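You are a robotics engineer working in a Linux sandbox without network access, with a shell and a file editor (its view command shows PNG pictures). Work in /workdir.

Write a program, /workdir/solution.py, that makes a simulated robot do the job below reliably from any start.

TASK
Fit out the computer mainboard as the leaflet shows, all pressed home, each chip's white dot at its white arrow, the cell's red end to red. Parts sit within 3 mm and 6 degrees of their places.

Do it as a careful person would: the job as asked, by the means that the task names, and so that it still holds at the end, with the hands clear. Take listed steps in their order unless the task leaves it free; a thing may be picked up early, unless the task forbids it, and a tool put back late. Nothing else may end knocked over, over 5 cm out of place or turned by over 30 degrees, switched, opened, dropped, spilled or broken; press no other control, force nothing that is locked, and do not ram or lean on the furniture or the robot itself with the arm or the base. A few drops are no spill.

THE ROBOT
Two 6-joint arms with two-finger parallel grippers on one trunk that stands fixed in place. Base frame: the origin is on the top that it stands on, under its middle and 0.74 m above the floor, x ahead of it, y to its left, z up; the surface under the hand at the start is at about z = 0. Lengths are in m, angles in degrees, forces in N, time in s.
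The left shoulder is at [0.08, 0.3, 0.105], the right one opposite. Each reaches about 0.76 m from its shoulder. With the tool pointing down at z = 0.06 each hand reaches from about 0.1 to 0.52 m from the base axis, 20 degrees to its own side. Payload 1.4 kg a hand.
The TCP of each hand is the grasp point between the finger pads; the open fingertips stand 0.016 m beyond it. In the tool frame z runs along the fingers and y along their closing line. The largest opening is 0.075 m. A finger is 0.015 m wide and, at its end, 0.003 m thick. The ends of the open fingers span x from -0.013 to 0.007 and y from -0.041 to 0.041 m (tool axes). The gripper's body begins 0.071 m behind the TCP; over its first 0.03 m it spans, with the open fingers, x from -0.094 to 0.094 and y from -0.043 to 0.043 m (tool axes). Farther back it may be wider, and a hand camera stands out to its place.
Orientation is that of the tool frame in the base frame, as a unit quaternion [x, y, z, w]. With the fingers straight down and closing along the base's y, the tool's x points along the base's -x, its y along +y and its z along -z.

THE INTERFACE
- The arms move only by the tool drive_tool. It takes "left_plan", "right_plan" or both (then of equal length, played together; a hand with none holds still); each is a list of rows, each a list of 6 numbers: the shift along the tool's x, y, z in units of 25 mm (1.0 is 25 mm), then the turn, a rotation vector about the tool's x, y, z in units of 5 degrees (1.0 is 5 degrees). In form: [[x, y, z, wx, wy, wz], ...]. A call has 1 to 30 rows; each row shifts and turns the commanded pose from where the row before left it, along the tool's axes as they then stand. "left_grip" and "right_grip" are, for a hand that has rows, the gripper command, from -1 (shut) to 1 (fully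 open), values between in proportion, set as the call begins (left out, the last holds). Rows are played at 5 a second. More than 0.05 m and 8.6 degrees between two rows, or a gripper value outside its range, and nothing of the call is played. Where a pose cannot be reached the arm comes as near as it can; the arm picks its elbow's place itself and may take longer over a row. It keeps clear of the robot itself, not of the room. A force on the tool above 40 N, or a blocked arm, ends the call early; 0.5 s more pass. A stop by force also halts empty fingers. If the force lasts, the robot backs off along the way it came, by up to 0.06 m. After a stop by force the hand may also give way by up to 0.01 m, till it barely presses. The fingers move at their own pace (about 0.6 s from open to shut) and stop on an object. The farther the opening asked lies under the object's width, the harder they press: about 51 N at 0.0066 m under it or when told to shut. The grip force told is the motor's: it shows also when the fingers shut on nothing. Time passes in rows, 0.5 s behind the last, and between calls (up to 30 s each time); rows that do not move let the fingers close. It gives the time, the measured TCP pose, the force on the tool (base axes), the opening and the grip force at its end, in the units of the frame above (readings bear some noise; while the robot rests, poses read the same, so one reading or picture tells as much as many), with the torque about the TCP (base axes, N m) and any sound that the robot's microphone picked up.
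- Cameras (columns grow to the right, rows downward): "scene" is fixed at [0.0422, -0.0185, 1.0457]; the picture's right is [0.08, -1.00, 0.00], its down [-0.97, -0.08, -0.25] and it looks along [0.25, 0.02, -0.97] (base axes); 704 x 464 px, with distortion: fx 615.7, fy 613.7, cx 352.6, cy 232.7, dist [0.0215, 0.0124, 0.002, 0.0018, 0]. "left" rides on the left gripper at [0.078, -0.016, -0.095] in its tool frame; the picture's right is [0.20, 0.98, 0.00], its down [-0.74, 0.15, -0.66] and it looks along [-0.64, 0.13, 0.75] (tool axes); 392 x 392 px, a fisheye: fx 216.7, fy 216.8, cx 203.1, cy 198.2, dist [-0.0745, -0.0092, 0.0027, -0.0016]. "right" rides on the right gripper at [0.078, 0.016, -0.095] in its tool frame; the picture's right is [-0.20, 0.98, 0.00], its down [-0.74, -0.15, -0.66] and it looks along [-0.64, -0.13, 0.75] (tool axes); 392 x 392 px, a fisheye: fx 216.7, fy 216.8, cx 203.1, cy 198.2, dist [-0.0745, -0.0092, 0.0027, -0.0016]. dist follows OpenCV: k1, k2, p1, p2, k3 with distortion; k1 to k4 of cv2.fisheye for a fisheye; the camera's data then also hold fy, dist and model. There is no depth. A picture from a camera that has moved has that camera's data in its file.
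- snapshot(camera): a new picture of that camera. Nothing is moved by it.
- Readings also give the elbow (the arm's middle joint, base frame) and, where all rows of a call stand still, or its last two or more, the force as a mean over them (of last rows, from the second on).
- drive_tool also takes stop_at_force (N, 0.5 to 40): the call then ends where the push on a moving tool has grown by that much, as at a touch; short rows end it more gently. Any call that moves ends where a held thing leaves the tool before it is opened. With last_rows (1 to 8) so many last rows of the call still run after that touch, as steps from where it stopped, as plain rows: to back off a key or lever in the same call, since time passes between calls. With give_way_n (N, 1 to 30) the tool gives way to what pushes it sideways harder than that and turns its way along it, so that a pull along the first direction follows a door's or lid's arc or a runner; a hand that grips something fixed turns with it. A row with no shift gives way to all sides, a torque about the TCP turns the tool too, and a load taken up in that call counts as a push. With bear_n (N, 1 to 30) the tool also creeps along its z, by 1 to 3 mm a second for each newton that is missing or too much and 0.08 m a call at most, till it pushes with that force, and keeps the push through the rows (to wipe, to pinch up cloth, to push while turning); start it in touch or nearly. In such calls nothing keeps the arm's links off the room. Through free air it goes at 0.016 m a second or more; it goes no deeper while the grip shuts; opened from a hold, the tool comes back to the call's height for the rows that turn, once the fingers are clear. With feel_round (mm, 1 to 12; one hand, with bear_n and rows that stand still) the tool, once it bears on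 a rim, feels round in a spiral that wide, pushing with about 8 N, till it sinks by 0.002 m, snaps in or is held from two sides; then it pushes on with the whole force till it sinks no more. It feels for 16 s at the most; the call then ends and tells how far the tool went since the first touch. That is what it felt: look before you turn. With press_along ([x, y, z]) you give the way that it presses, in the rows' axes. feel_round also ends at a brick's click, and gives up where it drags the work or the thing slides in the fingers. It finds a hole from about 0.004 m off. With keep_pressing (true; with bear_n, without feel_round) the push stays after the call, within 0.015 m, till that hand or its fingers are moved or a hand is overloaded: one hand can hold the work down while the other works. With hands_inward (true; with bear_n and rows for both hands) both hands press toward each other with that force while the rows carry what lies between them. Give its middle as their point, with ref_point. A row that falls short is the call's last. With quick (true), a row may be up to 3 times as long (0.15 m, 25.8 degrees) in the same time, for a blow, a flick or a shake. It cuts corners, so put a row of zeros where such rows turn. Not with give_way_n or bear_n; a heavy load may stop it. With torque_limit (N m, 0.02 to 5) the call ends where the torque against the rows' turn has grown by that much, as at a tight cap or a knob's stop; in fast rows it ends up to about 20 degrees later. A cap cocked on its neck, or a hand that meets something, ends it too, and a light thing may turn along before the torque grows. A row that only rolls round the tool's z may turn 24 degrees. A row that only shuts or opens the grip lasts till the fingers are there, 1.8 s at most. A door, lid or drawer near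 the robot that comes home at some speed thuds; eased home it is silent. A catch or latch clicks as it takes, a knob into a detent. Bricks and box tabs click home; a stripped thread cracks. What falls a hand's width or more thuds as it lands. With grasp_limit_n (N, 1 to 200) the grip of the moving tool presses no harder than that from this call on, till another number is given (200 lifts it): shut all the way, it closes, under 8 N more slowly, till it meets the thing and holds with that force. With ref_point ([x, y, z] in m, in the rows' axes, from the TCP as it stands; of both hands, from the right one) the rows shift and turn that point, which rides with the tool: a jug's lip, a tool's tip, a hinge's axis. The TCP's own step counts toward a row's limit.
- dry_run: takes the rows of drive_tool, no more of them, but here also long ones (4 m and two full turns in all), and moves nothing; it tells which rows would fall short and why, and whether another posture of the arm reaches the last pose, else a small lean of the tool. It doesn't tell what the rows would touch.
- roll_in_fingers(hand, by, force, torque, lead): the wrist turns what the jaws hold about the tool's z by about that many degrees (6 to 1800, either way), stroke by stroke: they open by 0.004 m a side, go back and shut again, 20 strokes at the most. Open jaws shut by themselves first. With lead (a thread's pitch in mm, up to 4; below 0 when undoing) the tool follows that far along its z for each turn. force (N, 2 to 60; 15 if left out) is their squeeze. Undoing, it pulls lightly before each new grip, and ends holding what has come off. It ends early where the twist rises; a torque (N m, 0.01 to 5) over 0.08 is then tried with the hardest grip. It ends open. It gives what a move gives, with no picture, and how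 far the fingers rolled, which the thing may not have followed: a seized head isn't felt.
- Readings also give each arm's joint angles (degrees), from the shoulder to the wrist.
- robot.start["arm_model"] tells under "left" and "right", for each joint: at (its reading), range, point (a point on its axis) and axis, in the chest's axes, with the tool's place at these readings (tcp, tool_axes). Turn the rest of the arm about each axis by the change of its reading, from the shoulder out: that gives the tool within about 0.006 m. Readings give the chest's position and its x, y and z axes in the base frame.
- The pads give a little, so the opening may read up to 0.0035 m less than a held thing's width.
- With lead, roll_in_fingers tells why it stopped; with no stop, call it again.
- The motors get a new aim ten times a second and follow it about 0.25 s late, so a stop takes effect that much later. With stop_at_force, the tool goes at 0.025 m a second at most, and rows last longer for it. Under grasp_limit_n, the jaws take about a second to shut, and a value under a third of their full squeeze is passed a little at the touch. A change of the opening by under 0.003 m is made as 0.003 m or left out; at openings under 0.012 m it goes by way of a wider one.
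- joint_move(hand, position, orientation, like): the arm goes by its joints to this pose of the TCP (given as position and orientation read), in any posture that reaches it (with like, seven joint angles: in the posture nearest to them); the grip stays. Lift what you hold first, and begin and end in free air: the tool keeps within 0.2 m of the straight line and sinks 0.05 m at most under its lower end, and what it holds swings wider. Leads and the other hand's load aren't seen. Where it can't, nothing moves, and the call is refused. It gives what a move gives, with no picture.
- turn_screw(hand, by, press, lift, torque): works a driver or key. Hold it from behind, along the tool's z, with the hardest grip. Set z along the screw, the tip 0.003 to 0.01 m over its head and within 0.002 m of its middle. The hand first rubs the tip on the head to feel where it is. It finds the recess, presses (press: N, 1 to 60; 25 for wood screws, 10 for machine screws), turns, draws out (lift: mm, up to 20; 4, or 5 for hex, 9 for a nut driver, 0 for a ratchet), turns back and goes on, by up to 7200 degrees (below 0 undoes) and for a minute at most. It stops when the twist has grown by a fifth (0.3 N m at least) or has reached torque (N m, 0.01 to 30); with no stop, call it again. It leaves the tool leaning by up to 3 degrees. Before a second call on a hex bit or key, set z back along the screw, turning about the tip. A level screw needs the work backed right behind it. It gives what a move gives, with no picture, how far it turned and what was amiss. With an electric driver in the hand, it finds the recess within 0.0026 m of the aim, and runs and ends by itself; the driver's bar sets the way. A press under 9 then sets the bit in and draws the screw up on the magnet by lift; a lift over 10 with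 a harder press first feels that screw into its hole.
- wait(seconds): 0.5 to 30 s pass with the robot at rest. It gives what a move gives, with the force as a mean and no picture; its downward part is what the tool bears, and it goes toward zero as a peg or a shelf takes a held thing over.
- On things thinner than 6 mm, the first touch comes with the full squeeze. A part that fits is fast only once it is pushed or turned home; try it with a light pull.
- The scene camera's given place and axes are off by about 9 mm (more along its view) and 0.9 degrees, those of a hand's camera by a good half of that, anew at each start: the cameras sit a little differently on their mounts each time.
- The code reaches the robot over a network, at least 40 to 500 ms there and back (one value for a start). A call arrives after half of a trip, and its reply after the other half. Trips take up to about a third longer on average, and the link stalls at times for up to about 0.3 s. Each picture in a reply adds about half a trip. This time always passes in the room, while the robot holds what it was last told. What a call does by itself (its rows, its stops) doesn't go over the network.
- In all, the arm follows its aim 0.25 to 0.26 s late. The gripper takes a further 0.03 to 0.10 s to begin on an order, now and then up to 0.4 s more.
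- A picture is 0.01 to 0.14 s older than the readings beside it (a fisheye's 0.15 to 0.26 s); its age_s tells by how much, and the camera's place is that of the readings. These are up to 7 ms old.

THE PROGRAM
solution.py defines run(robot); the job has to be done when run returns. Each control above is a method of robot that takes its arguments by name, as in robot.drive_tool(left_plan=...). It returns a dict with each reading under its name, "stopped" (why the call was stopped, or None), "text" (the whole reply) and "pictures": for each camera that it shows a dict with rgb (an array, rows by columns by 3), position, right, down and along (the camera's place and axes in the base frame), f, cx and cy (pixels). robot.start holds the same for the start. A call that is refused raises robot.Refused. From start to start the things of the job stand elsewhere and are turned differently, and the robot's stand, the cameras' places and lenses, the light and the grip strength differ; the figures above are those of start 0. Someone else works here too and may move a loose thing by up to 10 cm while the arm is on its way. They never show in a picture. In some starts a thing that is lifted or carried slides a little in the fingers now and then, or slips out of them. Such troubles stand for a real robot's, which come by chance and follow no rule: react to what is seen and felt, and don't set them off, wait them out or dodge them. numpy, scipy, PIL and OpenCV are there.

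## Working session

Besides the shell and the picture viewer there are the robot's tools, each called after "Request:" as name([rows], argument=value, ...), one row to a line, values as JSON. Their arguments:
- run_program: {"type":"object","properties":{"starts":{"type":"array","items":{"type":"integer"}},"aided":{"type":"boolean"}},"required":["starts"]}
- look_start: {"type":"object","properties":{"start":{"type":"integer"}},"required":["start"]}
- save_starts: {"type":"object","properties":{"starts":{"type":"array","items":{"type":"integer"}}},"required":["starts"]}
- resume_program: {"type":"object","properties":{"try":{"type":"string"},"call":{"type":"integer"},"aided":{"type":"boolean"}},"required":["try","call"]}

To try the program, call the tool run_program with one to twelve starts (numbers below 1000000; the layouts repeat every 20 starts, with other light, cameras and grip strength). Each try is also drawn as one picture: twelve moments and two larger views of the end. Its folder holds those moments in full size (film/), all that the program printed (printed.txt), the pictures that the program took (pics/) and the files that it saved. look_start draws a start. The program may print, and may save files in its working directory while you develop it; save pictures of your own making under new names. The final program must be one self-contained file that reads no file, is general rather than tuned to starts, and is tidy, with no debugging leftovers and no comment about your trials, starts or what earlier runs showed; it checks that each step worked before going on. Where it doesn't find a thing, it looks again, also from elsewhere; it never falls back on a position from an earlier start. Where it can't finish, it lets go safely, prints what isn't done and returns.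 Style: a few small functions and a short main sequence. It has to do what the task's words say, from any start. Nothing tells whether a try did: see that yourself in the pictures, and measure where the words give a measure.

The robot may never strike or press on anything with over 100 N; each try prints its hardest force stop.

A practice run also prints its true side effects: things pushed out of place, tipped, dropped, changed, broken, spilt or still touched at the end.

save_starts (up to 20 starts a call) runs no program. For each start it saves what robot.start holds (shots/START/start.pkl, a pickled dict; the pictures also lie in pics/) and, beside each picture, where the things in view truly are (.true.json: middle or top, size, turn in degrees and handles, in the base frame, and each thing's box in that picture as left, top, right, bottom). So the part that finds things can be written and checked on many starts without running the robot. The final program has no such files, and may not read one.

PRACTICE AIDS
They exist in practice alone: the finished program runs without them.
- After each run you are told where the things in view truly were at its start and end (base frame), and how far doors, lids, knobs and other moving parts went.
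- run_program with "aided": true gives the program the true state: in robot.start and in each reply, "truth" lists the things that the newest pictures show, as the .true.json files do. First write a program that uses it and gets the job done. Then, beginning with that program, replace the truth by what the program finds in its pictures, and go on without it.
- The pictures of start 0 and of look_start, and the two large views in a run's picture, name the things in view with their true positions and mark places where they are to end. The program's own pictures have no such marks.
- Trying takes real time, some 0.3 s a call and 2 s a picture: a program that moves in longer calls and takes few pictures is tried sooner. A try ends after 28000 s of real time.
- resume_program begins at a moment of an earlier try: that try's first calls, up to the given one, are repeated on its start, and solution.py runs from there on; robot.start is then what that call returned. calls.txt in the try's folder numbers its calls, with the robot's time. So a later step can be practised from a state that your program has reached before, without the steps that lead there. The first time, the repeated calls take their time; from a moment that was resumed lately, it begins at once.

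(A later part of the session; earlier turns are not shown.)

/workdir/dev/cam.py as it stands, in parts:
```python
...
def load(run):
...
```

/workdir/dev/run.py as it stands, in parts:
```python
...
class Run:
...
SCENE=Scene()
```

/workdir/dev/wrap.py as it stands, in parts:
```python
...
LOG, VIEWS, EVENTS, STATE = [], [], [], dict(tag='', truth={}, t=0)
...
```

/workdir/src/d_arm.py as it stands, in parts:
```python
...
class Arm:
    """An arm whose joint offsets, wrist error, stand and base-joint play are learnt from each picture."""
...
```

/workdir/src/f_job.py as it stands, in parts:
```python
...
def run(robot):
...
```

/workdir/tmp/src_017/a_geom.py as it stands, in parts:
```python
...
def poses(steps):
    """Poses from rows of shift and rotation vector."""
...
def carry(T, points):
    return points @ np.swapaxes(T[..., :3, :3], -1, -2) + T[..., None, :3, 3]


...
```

View /workdir/runs/018_start85/film.png

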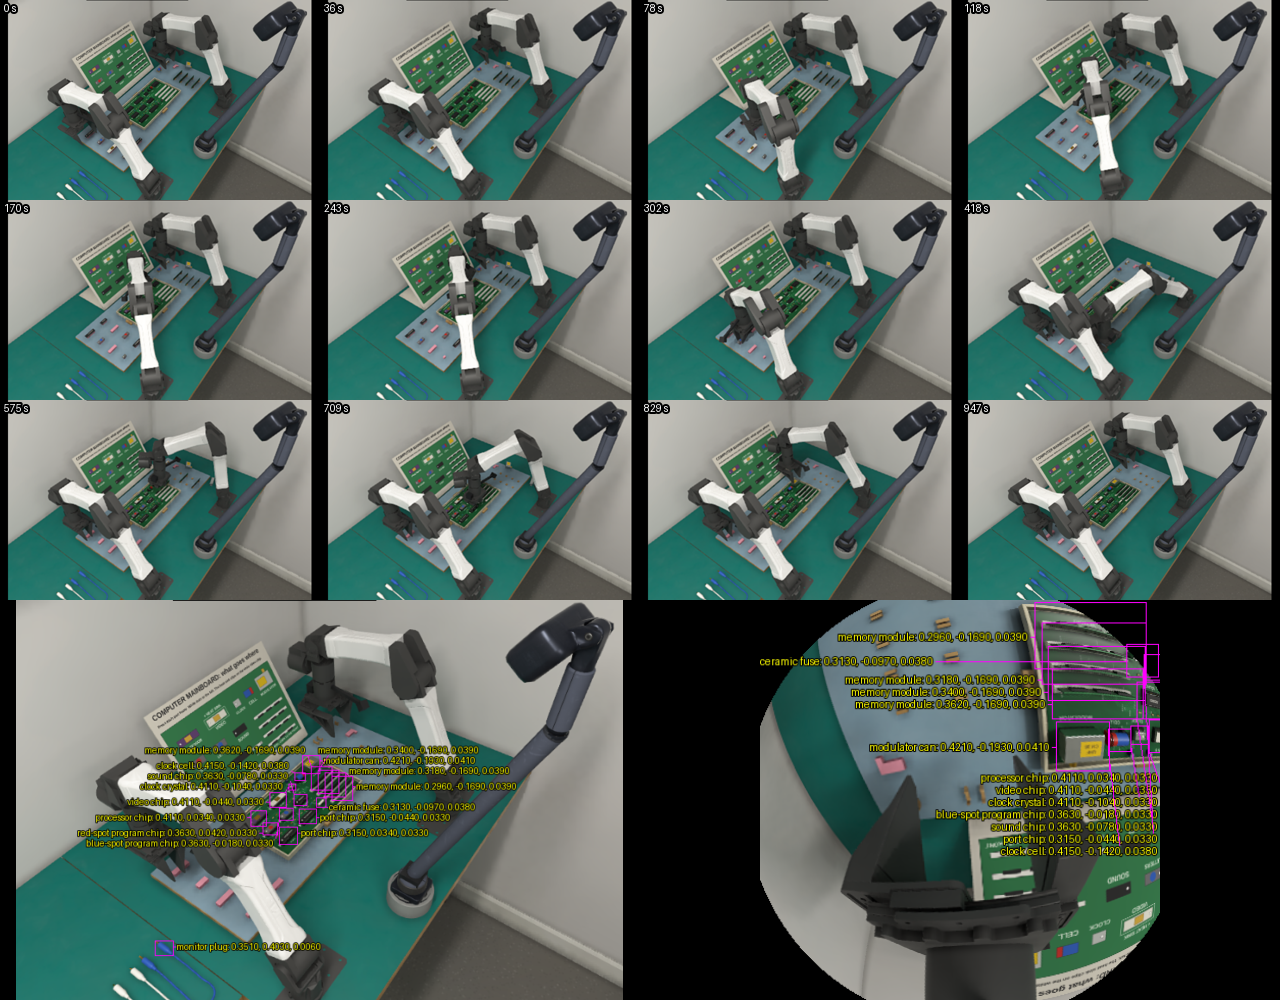

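```bash
cd /workdir && cat dev/run.py | head -60; cat dev/wrap.py | head -90; python - <<'E'
import pickle,numpy as np
np.set_printoptions(precision=3,suppress=True,linewidth=200)
s=pickle.load(open('shots/5/start.pkl','rb'))
m=s['arm_model']['right']
for k,v in m.items(): print(k,v)
E
```

```text
exec(open('/workdir/dev/lib.py').read())
_load('e_plan','f_job')
class Run:
    def __init__(s,name):
        s.d=glob.glob('/workdir/runs/'+name)[0]; s.LOG,s.V=pickle.load(open(s.d+'/log.pkl','rb'))
        s.files=sorted([f for f in glob.glob(s.d+'/pics/*.png') if not f.split('/')[-1].startswith('000_')],key=lambda f:int(f.split('/')[-1].split('_')[0]))
        s.nsnap=np.cumsum([l[0]=='snapshot' for l in s.LOG]); s.scene=SCENE; s.P={p.name:p for p in SCENE.parts}
    def view(s,i):
        d=s.V[i]; v=View.__new__(View); v.rgb=cv2.imread(s.files[s.nsnap[d['call']-1]-1])[...,::-1].astype(np.float32)
        v.T,v.focal,v.centre,v.bend,v.tint,v.fit,v.d=d['T'],d['f'],d['c'],d['bend'],d['tint'],d['fit'],d
        v.hand=hand_at(d['tool'],d['open'])+[Thing(trunk_shape(-1 if d['side']=='left' else 1),d['stand'])]
        if d['load']: v.hand.append(s.P[d['load'][0]].at(d['tool']@d['load'][1]))
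        return v
    def set(s,i):
        for n,T in s.V[i]['parts'].items(): s.P[n].T=T; s.P[n].last=T
    def between(s,a,b): return [i for i,d in enumerate(s.V) if a<=d['call']<=b]
SCENE=Scene()


# ======== development logging
import pickle, time, traceback
np.set_printoptions(precision=2, suppress=True, linewidth=200)
LOG, VIEWS, EVENTS, STATE = [], [], [], dict(tag='', truth={}, t=0)
CAP = 1500
_F = open('trace.txt', 'w')
def say(*a):
    print('[%d %.0fs]' % (len(LOG), STATE['t']), *a, file=_F, flush=True)
class Rec:
    def __init__(s, robot): s.robot = robot; s.start = robot.start; s.Refused = robot.Refused
    def __getattr__(s, name):
        def call(**kw):
            if len(LOG) - STATE.get('dry', 0) > CAP: raise RuntimeError('call cap')
            r = getattr(s.robot, name)(**kw); LOG.append((name, kw, {k: v for k, v in r.items() if k != 'pictures'})); STATE['t'] = r.get('time', STATE['t'])
            x = extra_text(r); STATE['dry'] = STATE.get('dry', 0) + (name == 'dry_run')
            if x and name == 'drive_tool': say('   TEXT', x[:200])
            return r
        return call
def extra_text(r):
    return ' | '.join(l for l in r['text'].split('\n') if l and not l.startswith(('time', 'left_', 'right_', 'chest', 'left joints', 'right joints', 'stops so far')))
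def hook(owner, name):
    def deco(f):
        g = globals() if owner is None else None
        old = g[name] if g else getattr(owner, name)
        new = lambda *a, **k: f(old, *a, **k)
        if g: g[name] = new
        else: setattr(owner, name, new)
    return deco
def brief(T): return '(%.1f %.1f %.1f yaw %.0f tilt %.0f)' % (*T[:3, 3], np.degrees(np.arctan2(-T[0, 1], T[1, 1])), np.degrees(np.arccos(min(1, abs(T[2, 2])))) if T[2, 2] < -0.5 and 0 else np.degrees(np.arccos(np.clip(T[2, 2], -1, 1))))
def world_miss(A, B): return (step(A, B).reshape(2, 3) @ A[:3, :3].T).ravel()
@hook(Arm, 'look')
def _(old, arm, view=None):
    T, st, t = arm.T, arm.stand, time.process_time(); v = old(arm, view)
    say('  look %d %s' % (len(VIEWS), arm.side[0]), arm.T[:3, 3].round(), 'corr', world_miss(T, arm.T).round(1), 'fit %.2f' % v.fit, 'RESTAND' + brief(arm.stand @ inv(st)) if arm.stand is not st else '', 'cpu %.1f' % (time.process_time() - t))
    VIEWS.append(dict(T=v.T, tool=arm.T, open=arm.opening, fit=v.fit, count=0, tag=STATE['tag'], f=v.focal, c=v.centre, bend=v.bend, tint=v.tint, side=arm.side, call=len(LOG), stand=arm.stand,
                      parts={p.name: p.T for p in arm.scene.parts}, load=(arm.part.name, arm.held) if arm.part else None, joints=arm.joints))
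    return v
@hook(Arm, 'settle')
def _(old, arm, T, within, tries):
    n = len(LOG); r = old(arm, T, within, tries); say('  settle n=%d' % (len(LOG) - n), world_miss(T, arm.T)); return r
@hook(Arm, 'fit_fingers')
def _(old, arm, *a):
    m = arm.mount; r = old(arm, *a); say('fingers', r, (arm.mount @ inv(m))[:3, 3], STATE['al'][-1]); return r
@hook(Arm, 'drive')
def _(old, arm, *a, **k):
    try: return old(arm, *a, **k)
    finally:
        if STATE.get('press') is not None:
            r = LOG[-1][2]; say('   press', world_miss(STATE['press'], arm.T @ arm.held), 'F', np.array(r.get(arm.side + '_mean force', r[arm.side + '_ft_force'])).round(1), 'o %.1f' % arm.opening)
@hook(None, 'press')
def _(old, arm, part, home):
    STATE['press'] = min(part.homes, key=lambda h: abs(h - home).sum())
    try: return old(arm, part, home)
    finally: STATE['press'] = None
@hook(None, 'set_on')
def _(old, arm, home, *a):
    n = len(LOG); r = old(arm, home, *a); say('  set_on', r, 'n=%d' % (len(LOG) - n), world_miss(home, arm.T @ arm.held)); return r
@hook(None, 'measured')
def _(old, scene, part, T, views):
    r = old(scene, part, T, views); say('  measured q %.2f' % r[0], STATE['al'][-1], brief(r[2] @ pose(*part.middle))); return r
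@hook(None, 'press_on_top')
def _(old, *a):
    say('TROUBLE top press'); print(STATE['tag'], 'top press', len(LOG)); old(*a)
@hook(None, 'look_at_load')
def _(old, arm, *a):
    h = arm.held; STATE['al'] = []; old(arm, *a); say('  in hand', step(pose(), pose(z=4 - TIP) @ arm.held @ inv(h) @ pose(z=TIP - 4)), STATE['al'][-3:], 'o %.1f' % arm.opening)
@hook(None, 'align')
def _(old, *a, **k):
    r = old(*a, **k); STATE.setdefault('al', []).append('%.2f/%d' % r[2:]); return r
@hook(None, 'recheck')
def _(old, arm, part, planned):
    T = part.T
    try: old(arm, part, planned)
    finally: say('  recheck', world_miss(T, part.last), STATE['al'][-2:], 'q', STATE.get('q'))
@hook(None, 'quality_of')
def _(old, part, Ts, *a):
    r = STATE['q'] = old(part, Ts, *a)
    if len(Ts) > 1 or (part.spread is None and len(a[0]) == 1): say('  quality', part.name, r)
    return r
@hook(None, 'lying')
def _(old, part, *a):
    t = time.process_time(); r = old(part, *a); say('  lying', part.name, brief(r[0] @ pose(*part.middle)), 'q %.2f cpu %.1f' % (r[1], time.process_time() - t)); return r
@hook(None, 'inspect')
def _(old, scene, part, T):
    r = old(scene, part, T); say(' inspect', r, STATE['al'][-1], brief(part.T @ pose(*part.middle)) if r else ''); return r
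@hook(None, 'dot_lead')
def _(old, chip, views):
    r = old(chip, views)
at [0.35, 26.7, 0.0, 73.51, 81.93, 89.77, 0.46]
range [[-148.0, 173.0], [-88.0, 118.0], [0.0, 0.0], [2.0, 175.0], [-88.0, 88.0], [2.0, 178.0], [-118.0, 118.0]]
point [[0.06, -0.3, -0.0409], [0.08, -0.2999, 0.0], [0.08, -0.2999, 0.0], [0.1986, -0.2991, 0.2359], [0.4504, -0.2976, 0.2515], [0.4871, -0.2974, 0.1761], [0.4463, -0.2975, 0.1423]]
axis [[0.0, 0.0, 1.0], [-0.0061, 1.0, 0.0], [0.0, 0.0, 0.0], [-0.0061, 1.0, 0.0], [-0.0061, 1.0, 0.0], [-0.9993, -0.0061, 0.0373], [-0.0373, 0.0037, -0.9993]]
slides [False, False, False, False, False, False, False]
tcp [0.3974, -0.2969, 0.013]
tool_axes [[-0.9993, 0.002, 0.0373], [0.0021, 1.0, 0.0037], [-0.0373, 0.0037, -0.9993]]
```

```bash
cd /workdir && cat src/f_job.py
```

```text
# ---------------------------------------------------------------- looking around

def park(arm):
    if abs(arm.aim - arm.parked).max() > 0.5:
        arm.travel(arm.parked)


def bring(arm, joints, opening=None):
    """Move an arm a long way, after the other one has made room."""
    for other in arm.scene.arms:
        if other is not arm:
            park(other)
    arm.travel(joints, opening)


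def go_to_see(arms, target, height, yaw=0):
    """Hold a hand that high over the target, turned by about that yaw from its reach; gives the arm, or None."""
    ways = [(arm, target[:2] - arm.foot) for arm in arms]
    for lean, turn, (arm, way) in product((0, -12, 12, -24, -36), (0, 25, -25, 50, -50), sorted(ways, key=lambda w: norm(w[1]))):
        T = upright(*target, np.degrees(np.arctan2(way[1], way[0])) + yaw + turn, lean) @ pose(-12, 0, -height)
        joints = arm.joints_for(T, 3)
        if joints is not None and hand_room(T[None], 75, arm.surroundings(), most=16.0)[0] > 9 and arm.folds_clear(joints):
            bring(arm, joints, 75)
            return arm
    return None


def views_of(arms, sights):
    """Pictures of the sights, each given as x, y, z, the hand's height above that and its yaw."""
    arms_there = (go_to_see(arms, np.array(sight[:3], float), *sight[3:]) for sight in sights)
    return [arm.look() for arm in arms_there if arm]


def quality_of(part, Ts, views, scene):
    """How well the colours in the views bear out each of these poses of a part, from -1 to 1."""
    return part.looks.quality(np.array(Ts), views, [evidence(view, part.looks.colours, scene.known(part)) for view in views])


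def shows_there(quality, fit):
    """Whether a part shows by its colours or, if these are faint, by its edges."""
    return quality > -0.3 or quality > -0.7 and fit > 0.4


def find_fingers(arm):
    """Take pictures of the open fingers over changing ground till their outline stands out; tells whether it did."""
    views = [arm.snap()]
    for x, y in ((0, 250), (-50, 270), (40, 265), (-60, 200), (50, 200), (0, 330), (0, 150)):
        if go_to_see([arm], np.array([x, arm.sign * y, MAT_TOP]), 105):
            views.append(arm.snap())
            if len(views) > 3 and arm.fit_fingers(views, 1.1 - 0.1 * len(views)):
                return True
    return False


def sees_board(arm):
    """Let an arm learn its errors over the board; tells whether the board is where it was thought to be."""
    views = views_of([arm], [(0, arm.sign * 95, BOARD_TOP, 85, 0), (-15, arm.sign * 75, BOARD_TOP, 62, -60 * arm.sign)])
    return any(view.fit > 0.45 for view in views)


def find_board(scene):
    """Find the mat from where the arms stand. If it isn't square to the robot, look again from higher up."""
    for lift, swing, turn in ((0, 0, 0), (10, 0, 40), (10, 20, 40)):
        for arm in scene.arms:
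            park(arm)
        for arm in scene.arms:
            arm.forget()
            arm.drive(arm.parked + [arm.sign * swing, -lift, 0, 0, 0, 0], opening=75)
        kit, quality = find_kit([arm.snap() for arm in scene.arms], (360, 0), 200, turn)
        for arm in scene.arms:
            arm.stand = inv(kit)
        if quality > 0.15 and all(find_fingers(arm) and sees_board(arm) for arm in scene.arms):
            return
    raise Trouble('the board is not recognised')


def find_leaflet(scene, views):
    """Narrow down where the leaflet stands behind the mat."""
    leaflet, pivot = Thing(leaflet_shape(), pose()), pose(160)
    off, _, fit, _ = align(views, [leaflet], scene.fixed[:-1] + [leaflet], pivot, spread_of(4, 30, 0.1, 0.1, 0.5, 0.5), True)
    scene.fixed[-1] = Thing(stand_shape(8 if fit > 0.42 else 30), pose(*off[:2]))


def heed_dot(chip, views):
    """Turn a chip's pose round if the pictures show its dot at the other end."""
    chip.views = chip.views + views
    if chip.kind == 'chip' and dot_lead(chip, chip.views) < -2:
        chip.lay(chip.T @ HALF_TURN, chip.spread)


def sort_out(scene, kind, views):
    """Tell which of the parts of a kind lies on which rest, and which way round."""
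    parts, rests = [part for part in scene.parts if part.kind == kind], np.array(RESTS[kind])
    for part in parts:
        part.T = None
    fits = np.array([quality_of(part, [*rests, *rests @ HALF_TURN], views, scene).reshape(2, -1) for part in parts])
    for i, j in zip(*linear_sum_assignment(fits.max(1), maximize=True)):
        if fits[i, :, j].max() > -0.35:
            turned = kind != 'chip' and fits[i, 1, j] > fits[i, 0, j] + 0.05
            parts[i].lay(rests[j] @ HALF_TURN if turned else rests[j], ON_REST)
            heed_dot(parts[i], views)


def survey(scene):
    """Find the board, what lies on the rests beside it, and roughly where the other parts lie."""
    for kind, rests in RESTS.items():
        for part, rest in zip([part for part in scene.parts if part.kind == kind], rests):
            part.lay(rest, ON_REST)
    find_board(scene)
    right = views_of(scene.arms[1:], [(x, y, MAT_TOP, 95, yaw) for x, y, yaw in (
        (-150, -130, 0), (-130, -250, 0), (-70, -360, 0), (10, -260, 0), (60, -370, 0), (125, -280, 0))])
    left = views_of(scene.arms[:1], [(x, y, 28, 75, 0) for x, y in ((55, 270), (-25, 300), (-85, 270))])
    find_leaflet(scene, right + left)
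    for kind in RESTS:
        sort_out(scene, kind, left if kind == 'chip' else right)
    for part in scene.parts:
        if part.kind not in RESTS:
            T, quality = lying(part, right, scene.known(), np.array([0, -270]), 220)
            if quality > 0.15:
                part.lay(T)


def measured(scene, part, T, views):
    """A guess at a part's pose, fitted to the edges in the views: how well colours and edges fit, and the pose."""
    part.lay(T)
    off, _, fit, count = align(views, [part], scene.known(), part.pivot, LOOSE)
    T = about(part.pivot, off) @ part.T
    resting = grounded(part, T, skyline(scene.known(part)))
    rests = part.kind == 'chip' and abs(resting - T).max() < 2
    return quality_of(part, [T], views, scene)[0], fit * min(count / 60, 1), resting if rests else T


def likeliest(scene, part, guesses, views):
    """The best of the guesses as measured; in doubt, the upright one."""
    def worth(quality, fit, T):
        return quality + 2 * fit + 0.08 * T[2, 2]

    return max((measured(scene, part, guess, views) for guess in guesses), key=lambda found: worth(*found))


def inspect(scene, part, T):
    """Look closely from three sides at what may be the part; tells whether it is."""
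    before, middle = part.last, carry(T, part.middle[None])[0]
    part.lay(T)
    views = views_of(scene.arms, [(*middle, 68, yaw) for yaw in (-60, 0, 60)])
    found = lying(part, views, scene.known(part), middle, 30)[0]
    guesses = [T, found, *rolled_flat(part, found, views, scene.known(part))]
    guesses += [place for place in RESTS.get(part.kind, []) + part.homes if norm(place[:2, 3] - middle[:2]) < 25]
    best = likeliest(scene, part, guesses, views)[2]
    quality, fit, T = likeliest(scene, part, [best @ pose(y=y) for y in (0, -4.5, 4.5)], views)
    expected = before is not None and norm(T[:3, 3] - before[:3, 3]) < 25
    if fit < (0.1 if expected else 0.3) or quality + fit < (0.3 if fit > (0.5 if expected else 0.6) else 0.5):
        part.T, part.last = None, before
        return False
    flipped = part.kind == 'chip' and before is not None and T[:3, 1] @ before[:3, 1] < 0
    part.lay(T @ HALF_TURN if flipped else T, ON_REST)
    part.views = []
    heed_dot(part, views)
    return True


def sightings(scene, part):
    """Find a part time after time: first where it was last seen, then farther and farther from there."""
    if part.T is not None and part.spread is not None:
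        yield part.T
    if part.last is not None and inspect(scene, part, part.last):
        yield part.T
    near = [] if part.last is None else [part.last[:2, 3]]
    places = np.array(list(product((-160, -30, 100), range(-375, 400, 125))), float)
    decoys = []
    for place in near + sorted(places, key=lambda place: norm(place - (near[0] if near else (0, -300)))):
        views = views_of(scene.arms, [(*place, MAT_TOP, 105, 0)])
        for _ in range(2 * len(views)):
            T, quality = lying(part, views, scene.known() + decoys, place, 105)
            if quality < 0.25:
                break
            if inspect(scene, part, T):
                yield part.T
            decoys.append(Thing([Solid(part.corners, VAGUE, 0)], T))


# ---------------------------------------------------------------- handling

# How far a part may be from where it is thought to be: pushed aside; and firm, off centre or slid in the fingers.
NUDGED, FIRM = spread_of(6, 6, 0.5, 1, 1, 8), spread_of(0.7, 0.4, 0.6, 0.4, 1.2, 0.5)
OFF_CENTRE, SLID = spread_of(2, 0.4, 0.6, 0.4, 0.3, 0.5), spread_of(3, 0.4, 2, 0.4, 8, 0.5)
# where to try for a socket: along the finger pads, and across them
NUDGES = (0, 0), (0, 0), (1.2, 0), (-1.2, 0), (0, 0.9), (0, -0.9), (2.5, 0), (-2.5, 0), (0, 1.7), (0, -1.7)


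def hover(arm, H, opening=None):
    """Bring the tool to a safe height over the pose H."""
    height = next((height for height in (HOVER, 27) if arm.joints_for(approach(H, height), 1.5) is not None), 20)
    bring(arm, arm.goal(approach(H, height)), opening)


def recheck(arm, part, planned):
    """Look at a part that is about to be gripped, and correct its pose."""
    view = arm.look()
    T, fit = refit(view, part, arm.scene.known(part), part.pivot, part.spread, (NUDGED, 0.55, 1.25))
    if not shows_there(quality_of(part, [T], [view], arm.scene)[0], fit):
        part.T = None
        raise Trouble('it no longer lies where it was seen')
    part.lay(T, part.spread)
    heed_dot(part, [view])
    if norm(carry(part.T, part.corners) - carry(planned, part.corners), axis=1).max() > 5:
        part.spread = None
        raise Trouble('it lies otherwise than it seemed')


def pinch(arm, part, grip):
    """Shut the fingers on a part; do it again if the hand has crept up too far for a firm hold."""
    H = part.T @ grip.T
    arm.settle(approach(H, 6), (1.2, 1.2, 2, 2, 2, 2), 3)
    for tries_left in (2, 1, 0):
        arm.settle(H, (0.9, 0.9, 0.5, 2, 2, 1.5), 12)
        arm.drive(opening=0, rest=4)
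        if not tries_left or (arm.T - H)[2, 3] < 0.13 * np.ptp(part.corners[:, 2]):
            break
        arm.drive(opening=grip.width + GAPE, rest=3)
    arm.part, arm.width, part.T = part, grip.width, None
    arm.held = poses(step(arm.T, H) * [1, 0, 1, 0, 1, 0]) @ inv(grip.T)


def pick(arm, part, grip):
    """Grip a part and lift it; tells whether the fingers have met it."""
    planned = part.T
    hover(arm, part.T @ grip.T, max(45, grip.width + GAPE))
    recheck(arm, part, planned)
    arm.go(approach(part.T @ grip.T, 16), opening=grip.width + GAPE)
    recheck(arm, part, planned)
    pinch(arm, part, grip)
    if not arm.holds:
        release(arm)
        return False
    arm.rise(HOVER)
    return True


def release(arm):
    part, arm.part = arm.part, None
    part.lay(arm.T @ arm.held)
    arm.drive(opening=max(arm.width, arm.opening) + GAPE - 1, rest=3)
    arm.rise(30)


def look_at_load(arm, doubting=False):
    """Learn where the hand is, and how the part sits in its fingers; in doubt, a slide is more readily believed."""
    view = copy(arm.look())
    *view.hand, load = view.hand
    slid = (SLID, 0.45, 1.25) if doubting else (SLID, 0.72, 1.45)
    T, fit = refit(view, load, arm.scene.known(), arm.T @ pose(z=TIP - 4), FIRM, (OFF_CENTRE, 0.55, 1.25), slid)
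    if fit > 0.3:
        arm.held = inv(arm.T) @ T


def offset(arm, home):
    return (arm.T @ arm.held - home)[:3, 3]


def set_on(arm, home, height, slack=1.0):
    """Lower the load from that height toward its home; tells whether it has kept straight over it."""
    for _ in range(4):
        arm.settle(pose(z=height) @ home @ inv(arm.held), slack * np.array([0.45, 0.6, 1.2, 1, 1, 0.6]), 12)
        arm.drive(arm.goal(pose(z=1) @ home @ inv(arm.held)) + arm.aim - arm.joints, pace=3, rest=1)
        if arm.snapped or (abs(offset(arm, home)[:2]) < slack * np.array([0.9, 1.3])).all():
            return True
    return False


def press(arm, part, home):
    """Press straight down, harder and harder while the part sinks and till it snaps in; tells whether it has entered."""
    start, point = arm.aim, carry(arm.held, np.array([part.faces[0].middle]))[0]
    with suppress(Stopped):
        for force in (9, 18, 26, 32):
            arm.drive(start + arm.push(arm.joints, point, force), pace=4)
            if arm.snapped and not arm.part or force > 10 and (arm.snapped or offset(arm, home)[2] > 1.8):
                break
    arm.drive(arm.joints, pace=10, rest=1)
    if arm.part and not arm.snapped:
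        look_at_load(arm)
    return arm.snapped or abs(offset(arm, home)).max() < max(2.6, part.rise - 1.8)


def press_on_top(arm, part, home):
    """Press a part that has entered its socket the rest of the way, with the shut fingertips."""
    T, (x, y, _), corner = arm.T, part.faces[0].middle, 0 if part.kind == 'cell' else 6
    tip = carry(T, np.array([[np.clip(-150 * T[2, 0], -corner, corner), 0, TIP]]))[0]
    arm.held = inv(pose(*carry(home, np.array([[x, y, part.high[:, 2].max()]]))[0] - tip) @ T) @ home
    arm.go(pose(z=12) @ home @ inv(arm.held), opening=0, rest=4)
    arm.look()
    if set_on(arm, home, 5, 1.6):
        press(arm, part, home)
    arm.rise(25)


def enter(arm, part, home):
    """Work the held part into its socket. A tall one that doesn't snap in is more likely askew than just stiff."""
    def over(height):
        return pose(z=height) @ home @ inv(arm.held)

    hover(arm, over(0))
    arm.snapped, gripped, (x, y) = False, arm.held, arm.T[:2, 1]
    patience = 6 if part.kind in ('memory', 'can', 'sink') else 0
    for tries, (along, across) in enumerate(NUDGES):
        arm.go(over(part.rise + 10))
        if tries % 4 == 0:
            arm.held = gripped
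        look_at_load(arm, tries % 3 == 2)
        arm.settle(over(part.rise + 4), (1, 1, 1.5, 1.5, 1.5, 1), 3)
        look_at_load(arm)
        aim = pose(along * y + across * x, across * y - along * x) @ home
        if set_on(arm, aim, part.rise + 0.3) and press(arm, part, aim) and (arm.snapped or tries >= patience):
            return
    raise Trouble('it does not go into its socket')


def insert(arm, part, home):
    enter(arm, part, home)
    release(arm)
    for _ in range(2):
        if not arm.snapped:
            press_on_top(arm, part, home)
    part.lay(home)
    if not arm.snapped:
        raise Trouble('it does not snap in')
    if quality_of(part, [home], [arm.look()], arm.scene)[0] < -0.45:
        part.T = None
        raise Trouble('it is not in its place')
    part.done, part.spread = True, ON_REST


def put_down(arm, T):
    hover(arm, T @ inv(arm.held))
    look_at_load(arm)
    arm.go(pose(z=10) @ T @ inv(arm.held))
    arm.settle(pose(z=5) @ T @ inv(arm.held), (0.7, 0.7, 1.5, 2, 2, 1), 4)
    arm.settle(pose(z=0.8) @ T @ inv(arm.held), (1, 1, 0.8, 3, 3, 3), 4)
    release(arm)


def back_off(arm, origin):
    """After trouble: lift the hand, and lay down what it still holds; a chip on the bare mat, else where it was."""
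    try:
        arm.rise(15)
        if arm.part:
            part, grip = arm.part, Grip(inv(arm.held), arm.width, 0)
            spots = free_spots(arm, part, pose())[:150] if part.kind == 'chip' else []
            put_down(arm, next((T for T in spots if reaches(arm, T, grip) and has_room(arm, part, T, grip)), origin))
    except Trouble:
        if arm.part:
            release(arm)


def advance(scene, part):
    """Bring a part home, or a step nearer to it. Where no hand gets hold of what is seen, look on."""
    for arm, grip, target in filter(None, (plan(scene.arms, part) for _ in sightings(scene, part))):
        origin, going_home = part.T, any(target is home for home in part.homes)
        try:
            if pick(arm, part, grip):
                return insert(arm, part, target) if going_home else put_down(arm, target)
            part.setbacks += 1
        except Trouble:
            part.setbacks += 1
            back_off(arm, origin)
            raise
    raise DeadEnd('it is not to be seen where a hand can take it')


def attempt(subject, action, *arguments):
    """Do the action; gives the trouble that it ran into, if any."""
    try:
        action(*arguments)
    except Trouble as trouble:
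        print(f'{subject}: {trouble}')
        return trouble


def fit(scene, part):
    for _ in range(7):
        if part.done or isinstance(attempt(part.name, advance, scene, part), DeadEnd):
            return


def run(robot):
    scene = Scene()
    scene.arms = [Arm(robot, side, scene) for side in ('left', 'right')]
    if not attempt('survey', survey, scene):
        for part in scene.parts * 2:
            if part.needs is None or part.needs.done:
                fit(scene, part)
    for arm in scene.arms:
        attempt('parking', park, arm)
    missing = [part.name for part in scene.parts if not part.done]
    print('Not fitted: ' + ', '.join(missing) if missing else 'All parts are fitted.')
```

```bash
cd /workdir && sed -n 90,140p dev/wrap.py | cut -c1-260; cat > tmp/t60.py <<'E'
exec(open('dev/run.py').read())
R=Run('018_start85')
print(R.LOG[552][2].keys())
for i in list(range(549,602)):
    n,kw,r=R.LOG[i]
    if n=='drive_tool':
        print(i+1,np.array(r['right_joint angles'])[[0,1,3,4,5,6]],np.array(r['right_position'])*1000,np.array(r['right_elbow'])*1000,np.array(r['right_ft_force']), 'leant' in r['text'])
print([d['stand'][:3,3] for d in R.V[-2:]])
E
python tmp/t60.py | cut -c1-200
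```

```text
    r = old(chip, views)
    if abs(r) < 30: say('  dot', chip.name, '%.1f' % r)
    return r
@hook(None, 'find_kit')
def _(old, *a):
    r = old(*a); say('  kit', brief(r[0]), '%.2f' % r[1]); return r
@hook(None, 'plan')
def _(old, arms, part):
    t = time.process_time(); r = old(arms, part)
    if r is None: say('TROUBLE no plan', brief(part.T)); print(part.name, 'no plan', len(LOG)); return r
    arm, g, T = r
    say('PLAN', part.name, arm.side, 'from', brief(part.T), 'to', brief(T), 'w %.0f slant %.0f/%.0f yaw %.0f tip %.1f cpu %.1f' % (g.width, slant(part.T @ g.T), slant(T @ g.T), np.degrees(np.arctan2(-(T @ g.T)[0, 1], (T @ g.T)[1, 1])), (g.T @ [0, 0, TIP, 1])[2
@hook(None, 'find_leaflet')
def _(old, scene, views):
    old(scene, views); say(' leaflet', STATE['al'][-1], brief(scene.fixed[-1].T))
@hook(None, 'pick')
def _(old, arm, part, grip):
    try:
        r = old(arm, part, grip)
        if not r: say('TROUBLE missed'); print(part.name, 'missed', len(LOG))
        return r
    finally: say(' picked o %.1f' % arm.opening)
@hook(None, 'attempt')
def _(old, subject, action, *a):
    STATE['tag'] = subject; say('=====', subject)
    def inner(*b):
        try: action(*b)
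        except Trouble as e: say('TROUBLE', e); raise type(e)('%s [%d]' % (e, len(LOG)))
    return old(subject, inner, *a)
@hook(None, 'run')
def _(old, robot):
    try: old(Rec(robot))
    except Exception: print(traceback.format_exc()[-1500:])
    finally:
        print('calls', len(LOG), 'looks', len(VIEWS), 'time %.0f cpu %.0f' % (STATE['t'], time.process_time()), 'dry', STATE.get('dry', 0))
        pickle.dump((LOG, VIEWS), open('log.pkl', 'wb'))
dict_keys(['stopped', 'text', 'time', 'left_position', 'left_orientation', 'left_ft_force', 'left_moment', 'left_opening', 'left_gripper_force', 'left_joint angles', 'left_elbow', 'right_position', 'r
550 [-39.8  -8.9 114.6  75.3  88.5  -1.1] [ 203.  -414.9  117.9] [  44.2 -287.   366. ] [ 0.4  0.6 -0.3] False
553 [-75.4 -12.5 117.8  75.4  87.3  92.4] [ 163.7 -494.1  118.1] [  50.8 -264.1  363.1] [ 0.7  1.5 -1. ] True
554 [-76.2 -12.9 119.1  73.7  87.2  94.5] [ 162.3 -498.3  113.7] [  51.  -261.8  361.9] [ 0.   1.1 -1.4] True
555 [-76.5 -13.  119.6  73.1  87.2  94.6] [ 161.3 -499.1  111.7] [  51.  -261.8  361.9] [-0.1  0.9 -0.4] True
556 [-76.9 -12.9 125.8  66.6  87.2  94.7] [ 159.6 -498.5   84.3] [  51.  -261.8  361.9] [ 0.6 -0.3  1.4] True
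558 [-52.1  -1.5 116.3  65.1  88.7 -40.2] [ 180.  -494.8   79.7] [  68.2 -310.1  369. ] [ 0.2  0.7 -0.2] False
560 [-50.6  -2.6 117.4  64.9  88.7 -48.5] [ 181.9 -494.7   79.3] [  65.1 -305.9  369. ] [ 0.6 -2.4  0.1] False
568 [-79.  -14.1 121.2  69.5  52.  -91.9] [ 168.9 -505.8  115. ] [  51.8 -256.   360.9] [ 1.9  2.4 -2.4] True
569 [-79.  -14.  118.2  73.1  52.  -91.8] [ 168.7 -503.3  127.6] [  51.9 -257.   361. ] [-0.6  2.2 -1.5] True
573 [-79.3 -12.4 129.1  61.4  52.4 -92.2] [ 165.9 -502.4   73.9] [  53.1 -264.1  362.9] [-1.1 -2.2  0.4] True
574 [-79.4 -13.1 126.5  64.7  52.4 -92.2] [ 165.5 -502.2   87.6] [  53.  -260.9  361.9] [-0.5  0.4 -1.8] False
580 [-82.2 -14.1 119.7  72.7  47.8 -95.8] [ 168.3 -506.3  126.7] [  54.  -255.9  360.8] [ 1.1  2.7 -3. ] True
581 [-82.2 -13.9 116.6  76.4  47.9 -96. ] [ 167.8 -504.7  139.6] [  54.1 -257.   361. ] [ 0.7  2.5 -0.4] True
585 [-82.6 -14.6 117.5  73.9  47.9 -96.7] [ 166.9 -511.   138. ] [  54.  -253.9  361. ] [ 0.4 -0.3 -0.3] True
586 [-82.6 -14.6 114.4  77.   47.9 -96.6] [ 166.8 -510.6  151.6] [  54.  -253.9  361. ] [ 1.1  0.2 -1.1] False
592 [-82.6 -11.1 130.9  61.3  48.2 -96.4] [ 164.9 -500.4   67.4] [  55.9 -268.7  363.9] [ 0.7 -0.4  0.6] True
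593 [-82.6 -11.7 128.5  64.7  48.2 -96.4] [ 164.8 -499.2   79.5] [  56.  -267.   363.9] [-0.4  0.4 -0.8] False
599 [-81.7 -14.1 119.6  72.6  51.5 -95.1] [ 160.1 -507.   122.5] [  53.9 -256.   361.1] [-0.6  1.3 -1.7] True
600 [-81.5 -14.1 116.7  75.7  51.5 -95.1] [ 160.7 -505.9  134.8] [  53.9 -256.   361.1] [-1.2  0.   0. ] True
601 [-79.3 -14.4 118.1  72.6  52.1 -92.3] [ 167.9 -506.7  129.3] [  52.  -254.9  360.9] [ 1.1  4.7 -1.8] True
602 [-79.2 -14.2 115.1  75.8  52.1 -92.3] [ 167.7 -505.7  141.9] [  51.8 -256.1  361.1] [ 0.1  2.3 -1.4] True
[array([-363.48,   65.01,   -0.  ]), array([-363.48,   65.01,   -0.  ])]
```

```bash
cd /workdir && grep -l "leant" runs/0*/trace.txt | head -40; grep -h "leant" runs/01[3-8]*/trace.txt | grep -v "forearm" | cut -c1-200 | head; cat runs/018_start91/printed.txt | head -40; grep -n "cell" runs/018_start91/trace.txt | cut -c1-160 | head -20
```

```text
runs/018_start85/trace.txt
modulator: it lies otherwise than it seemed [584]
All parts are fitted.
calls 704 looks 117 time 1252 cpu 84 dry 50
35:[46 86s]   quality cell [ 0.25 -0.16]
367:[535 910s] ===== cell
368:[535 910s] PLAN cell right from (114.7 -235.5 26.9 yaw -0 tilt 0) to (52.1 -68.1 38.2 yaw -0 tilt 0) w 24 slant 8/8 yaw -0 tip 3.5 cpu 1.1
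388:[573 977s]   quality cell [0.54]
```

```bash
cd /workdir && cat > tmp/t60.py <<'E'
exec(open('dev/run.py').read())
R=Run('018_start85')
s=pickle.load(open('shots/5/start.pkl','rb'))
class Rb: start=s
arm=Arm(Rb,'right',SCENE)
def pts(joints):
    links = poses(np.c_[np.zeros((6, 3)), arm.axes * (joints - arm.zero)[:, None]])
    links[:, :3, 3] = arm.points - np.einsum('nij,nj->ni', links[:, :3, :3], arm.points)
    for i in range(1, 6): links[i] = links[i - 1] @ links[i]
    return np.einsum('nij,nj->ni', links[:, :3, :3], arm.points)+links[:, :3, 3]
st=R.V[-1]['stand']
for i in list(range(549,630)):
    n,kw,r=R.LOG[i]
    if n=='drive_tool':
        j=np.array(r['right_joint angles'])[[0,1,3,4,5,6]]
        P=carry(st,pts(j))
        print(i+1,j,P[3].round(),P[4].round(),P[5].round(),'leant' in r['text'], r['stopped'] is not None)
E
python tmp/t60.py | cut -c1-200; cat src/a_geom.py | sed -n 1,200p
```

```text
550 [-39.8  -8.9 114.6  75.3  88.5  -1.1] [-118. -379.  357.] [ -88. -403.  283.] [-119. -377.  248.] False False
553 [-75.4 -12.5 117.8  75.4  87.3  92.4] [-240. -441.  356.] [-230. -478.  282.] [-239. -439.  247.] True True
554 [-76.2 -12.9 119.1  73.7  87.2  94.5] [-243. -440.  352.] [-233. -478.  278.] [-242. -440.  242.] True True
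555 [-76.5 -13.  119.6  73.1  87.2  94.6] [-245. -440.  350.] [-235. -478.  276.] [-243. -440.  241.] True True
556 [-76.9 -12.9 125.8  66.6  87.2  94.7] [-247. -438.  322.] [-237. -476.  249.] [-245. -438.  213.] True False
558 [-52.1  -1.5 116.3  65.1  88.7 -40.2] [-134. -437.  321.] [-109. -467.  247.] [-133. -436.  211.] False False
560 [-50.6  -2.6 117.4  64.9  88.7 -48.5] [-132. -428.  321.] [-106. -459.  247.] [-131. -428.  211.] False False
568 [-79.  -14.1 121.2  69.5  52.  -91.9] [-255. -437.  346.] [-246. -480.  275.] [-232. -438.  245.] True True
569 [-79.  -14.  118.2  73.1  52.  -91.8] [-255. -438.  359.] [-246. -480.  287.] [-232. -438.  258.] True False
573 [-79.3 -12.4 129.1  61.4  52.4 -92.2] [-255. -439.  306.] [-247. -480.  234.] [-234. -438.  205.] True True
574 [-79.4 -13.1 126.5  64.7  52.4 -92.2] [-256. -438.  320.] [-247. -479.  247.] [-234. -437.  218.] False False
580 [-82.2 -14.1 119.7  72.7  47.8 -95.8] [-266. -439.  353.] [-260. -480.  280.] [-242. -438.  253.] True True
581 [-82.2 -13.9 116.6  76.4  47.9 -96. ] [-266. -440.  366.] [-260. -480.  293.] [-242. -438.  266.] True False
585 [-82.6 -14.6 117.5  73.9  47.9 -96.7] [-268. -437.  364.] [-261. -480.  293.] [-244. -439.  264.] True True
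586 [-82.6 -14.6 114.4  77.   47.9 -96.6] [-268. -437.  378.] [-262. -480.  306.] [-244. -439.  278.] False False
592 [-82.6 -11.1 130.9  61.3  48.2 -96.4] [-267. -443.  294.] [-261. -481.  220.] [-244. -438.  194.] True True
593 [-82.6 -11.7 128.5  64.7  48.2 -96.4] [-267. -444.  307.] [-261. -481.  232.] [-244. -438.  206.] False False
599 [-81.7 -14.1 119.6  72.6  51.5 -95.1] [-264. -439.  353.] [-258. -480.  281.] [-242. -439.  252.] True True
600 [-81.5 -14.1 116.7  75.7  51.5 -95.1] [-264. -439.  366.] [-257. -480.  293.] [-241. -438.  265.] True False
601 [-79.3 -14.4 118.1  72.6  52.1 -92.3] [-256. -436.  361.] [-247. -479.  290.] [-233. -438.  259.] True True
602 [-79.2 -14.2 115.1  75.8  52.1 -92.3] [-256. -437.  374.] [-247. -479.  302.] [-233. -438.  272.] True False
604 [-80.8 -14.3 118.6  72.9  52.  -94.2] [-261. -438.  359.] [-254. -480.  287.] [-239. -439.  257.] True True
605 [-80.8 -13.9 115.6  76.8  52.  -94.2] [-261. -439.  370.] [-254. -480.  298.] [-239. -438.  269.] True False
610 [-81.4 -14.2 119.1  72.9  51.9 -95. ] [-263. -438.  356.] [-256. -480.  284.] [-241. -439.  254.] True True
611 [-81.4 -14.1 116.   76.1  51.9 -95. ] [-263. -439.  369.] [-256. -480.  297.] [-241. -439.  268.] True False
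615 [-82.6 -14.1 120.1  72.5  47.6 -96.7] [-268. -439.  351.] [-261. -480.  278.] [-244. -438.  251.] True True
616 [-82.5 -14.  117.   75.8  47.7 -96.7] [-267. -440.  365.] [-261. -480.  291.] [-243. -438.  265.] True False
621 [-82.8 -14.1 118.8  73.8  47.8 -96.6] [-268. -440.  357.] [-262. -481.  284.] [-244. -439.  257.] True True
622 [-82.7 -14.1 115.8  76.7  47.8 -96.6] [-268. -439.  370.] [-262. -481.  297.] [-244. -439.  270.] True False
623 [-0.2 26.7 74.1 81.4 89.9  0.1] [  92. -228.  354.] [ 129. -228.  279.] [  88. -228.  245.] False False
"""Fits out the mainboard: finds board and parts with the hand cameras, sets each part in and presses it home.

Lengths are in mm and angles in degrees. Poses are 4 x 4 matrices in the board's frame: origin on the table
under the board's middle, x to the back, y to the left, z up.
"""
from collections import namedtuple
from contextlib import suppress
from copy import copy
from functools import lru_cache
from itertools import product

import cv2
import numpy as np
from numpy.linalg import inv, norm
from scipy.optimize import linear_sum_assignment
from scipy.spatial import ConvexHull
from scipy.spatial.transform import Rotation

METAL = (153, 159, 166)  # bare metal has this colour facing up; facing sideways it mirrors what is around


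class Trouble(Exception):
    """A step did not work."""


class Stopped(Trouble):
    """The robot ended a move early."""


class DeadEnd(Trouble):
    """Trying the step again at once would not help."""


# ---------------------------------------------------------------- poses and shapes

def poses(steps):
    """Poses from rows of shift and rotation vector."""
    steps = np.asarray(steps, float)
    T = np.zeros(steps.shape[:-1] + (4, 4))
    T[..., :3, :3] = Rotation.from_rotvec(np.radians(steps[..., 3:]).reshape(-1, 3)).as_matrix().reshape(T[..., :3, :3].shape)
    T[..., :3, 3], T[..., 3, 3] = steps[..., :3], 1
    return T


def pose(x=0, y=0, z=0, rx=0, ry=0, rz=0):
    return poses([x, y, z, rx, ry, rz])


def step(A, B):
    """Shift and rotation vector that lead from pose A to pose B, in A's axes."""
    T = inv(A) @ B
    return np.r_[T[:3, 3], Rotation.from_matrix(T[:3, :3]).as_rotvec(degrees=True)]


def carry(T, points):
    return points @ np.swapaxes(T[..., :3, :3], -1, -2) + T[..., None, :3, 3]


def about(pivot, by):
    """The motion that makes a step in the pivot's axes."""
    return pivot @ poses(by) @ inv(pivot)


class Solid:
    """A convex piece of one colour; its edges are sampled every `pitch` mm (0: not at all)."""

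    def __init__(self, corners, colour, pitch=2.0):
        self.corners, self.colour = np.array(corners, float), colour
        self.hull = ConvexHull(self.corners)
        self.planes = self.hull.equations[np.unique(self.hull.equations.round(4) + 0.0, axis=0, return_index=True)[1]]
        self.middle, self.mirror, self.side_colour = self.corners.mean(0), colour == METAL, np.nan
        self.radius = norm(self.corners - self.middle, axis=1).max()
        on = abs(self.corners @ self.planes[:, :3].T + self.planes[:, 3]) < 1e-3
        samples = []
        for i, j in zip(*np.nonzero(np.triu(on.astype(int) @ on.T >= 2, 1))):
            along = self.corners[j] - self.corners[i]
            length = norm(along)
            if pitch and length > 1.2:
                n = max(1, int((length - 1.5) / pitch))
                samples += [np.r_[self.corners[i] + along * (0.5 + (k - (n - 1) / 2) * pitch / length), along / length]
                            for k in range(n)]
        self.samples = np.reshape(samples, (-1, 6))


def box(xs, ys, zs, colour, pitch=2.0):
    """A box from three ranges; a single number stands for a range from -it to +it."""
    return Solid(list(product(*[(-r, r) if np.isscalar(r) else r for r in (xs, ys, zs)])), colour, pitch)


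def ring(radius, n):
    angles = (np.arange(n) + 0.5) * 2 * np.pi / n
    return zip(radius * np.cos(angles), radius * np.sin(angles))


def disc(x, y, zs, radius, colour, pitch=1.5):
    return Solid([(x + a, y + b, z) for a, b in ring(radius * 1.03, 8 if radius < 3 else 12) for z in zs], colour, pitch)


def rod(ys, radius, colour, pitch=1.5):
    return Solid([(a, y, b) for a, b in ring(radius * 1.01, 16) for y in ys], colour, pitch)


class Thing:
    """Solids that move together, at the pose T (None while it isn't known)."""

    shiny = False

    def __init__(self, solids, T=None):
        self.solids, self.T = solids, T
        self.corners = np.vstack([s.corners for s in solids])
        self.samples = np.vstack([s.samples for s in solids])
        self.colours = np.vstack([np.tile(s.colour, (len(s.samples), 1)) for s in solids])
        self.low, self.high = (np.array([end(s.corners, 0) for s in solids]) for end in (np.min, np.max))
        self.middle = (self.low.min(0) + self.high.max(0)) / 2

    def at(self, T):
        other = copy(self)
        other.T = T
        return other

    def skin(self, n):
        """About n points spread over the outside: places, normals, their solids' numbers, and the area of each."""
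        rng = np.random.default_rng(0)
        faces = np.vstack([s.corners[s.hull.simplices] for s in self.solids])
        normals = np.vstack([s.hull.equations[:, :3] for s in self.solids])
        owners = np.repeat(np.arange(len(self.solids)), [len(s.hull.simplices) for s in self.solids])
        areas = np.cumsum(norm(np.cross(faces[:, 1] - faces[:, 0], faces[:, 2] - faces[:, 0]), axis=1) / 2)
        i = rng.permutation(np.searchsorted(areas, (np.arange(n) + 0.5) * areas[-1] / n))
        points = np.einsum('nk,nkj->nj', rng.dirichlet((1, 1, 1), n), faces[i])
        bare = gap(points + 0.02 * normals[i], [self.at(pose())]) > 0
        return points[bare], normals[i][bare], owners[i][bare], areas[-1] / n


def gap(points, things, most=8.0):
    """How far each point stays clear of the things; below 0 it is inside one."""
    least = np.full(len(points), most)
    for thing in things:
        local = carry(inv(thing.T), points)
        near = np.flatnonzero(((local > thing.low.min(0) - most) & (local < thing.high.max(0) + most)).all(1))
        close = ((local[near, None] > thing.low - most) & (local[near, None] < thing.high + most)).all(2)
        for k in np.flatnonzero(close.any(0)):
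            i, planes = near[close[:, k]], thing.solids[k].planes
            least[i] = np.minimum(least[i], (local[i] @ planes[:, :3].T + planes[:, 3]).max(1))
    return least


def skyline(things):
    """A function that gives the height of the things at x and y."""
    heights, half = np.zeros((1400, 1400), np.float32), 700
    outlines = [carry(thing.T, solid.corners) for thing in things for solid in thing.solids]
    for corners in sorted(outlines, key=lambda c: c[:, 2].max()):
        cv2.fillConvexPoly(heights, cv2.convexHull(np.int32(corners[:, 1::-1].round() + half)), corners[:, 2].max())
    return lambda points: heights[tuple(np.moveaxis(np.clip(points[..., :2] + half + 0.5, 0, 1399).astype(int), -1, 0))]


def cast(things, eye, rays):
    """Distance to, and colour of, the first solid on each ray."""
    depth, colour = np.full(len(rays), 1e4), np.full((len(rays), 3), np.nan)
    for thing in things:
        origin, ways = (eye - thing.T[:3, 3]) @ thing.T[:3, :3], rays @ thing.T[:3, :3]
        for solid in thing.solids:
            to = solid.middle - origin
            cone = to @ to - solid.radius ** 2
            i = np.flatnonzero(ways @ to > np.sqrt(cone)) if cone > 0 else np.arange(len(rays))
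            if len(i):
                slope = solid.planes[:, :3] @ ways[i].T + 1e-12
                reach = -(solid.planes[:, :3] @ origin + solid.planes[:, 3])[:, None] / slope
                fronts = np.where(slope < 0, reach, -1e9)
                enter, leave = fronts.max(0), np.where(slope > 0, reach, 1e9).min(0)
                hit = (enter < leave) & (enter > 0) & (enter < depth[i])
                depth[i[hit]], colour[i[hit]] = enter[hit], solid.colour
                if solid.mirror:
                    colour[i[hit & (solid.planes[fronts.argmax(0), :3] @ thing.T[2, :3] < 0.6)]] = solid.side_colour
    return depth, colour

Traceback (most recent call last):
  File "/workdir/tmp/t60.py", line 13, in <module>
    n,kw,r=R.LOG[i]
           ~~~~~^^^
IndexError: list index out of range
```

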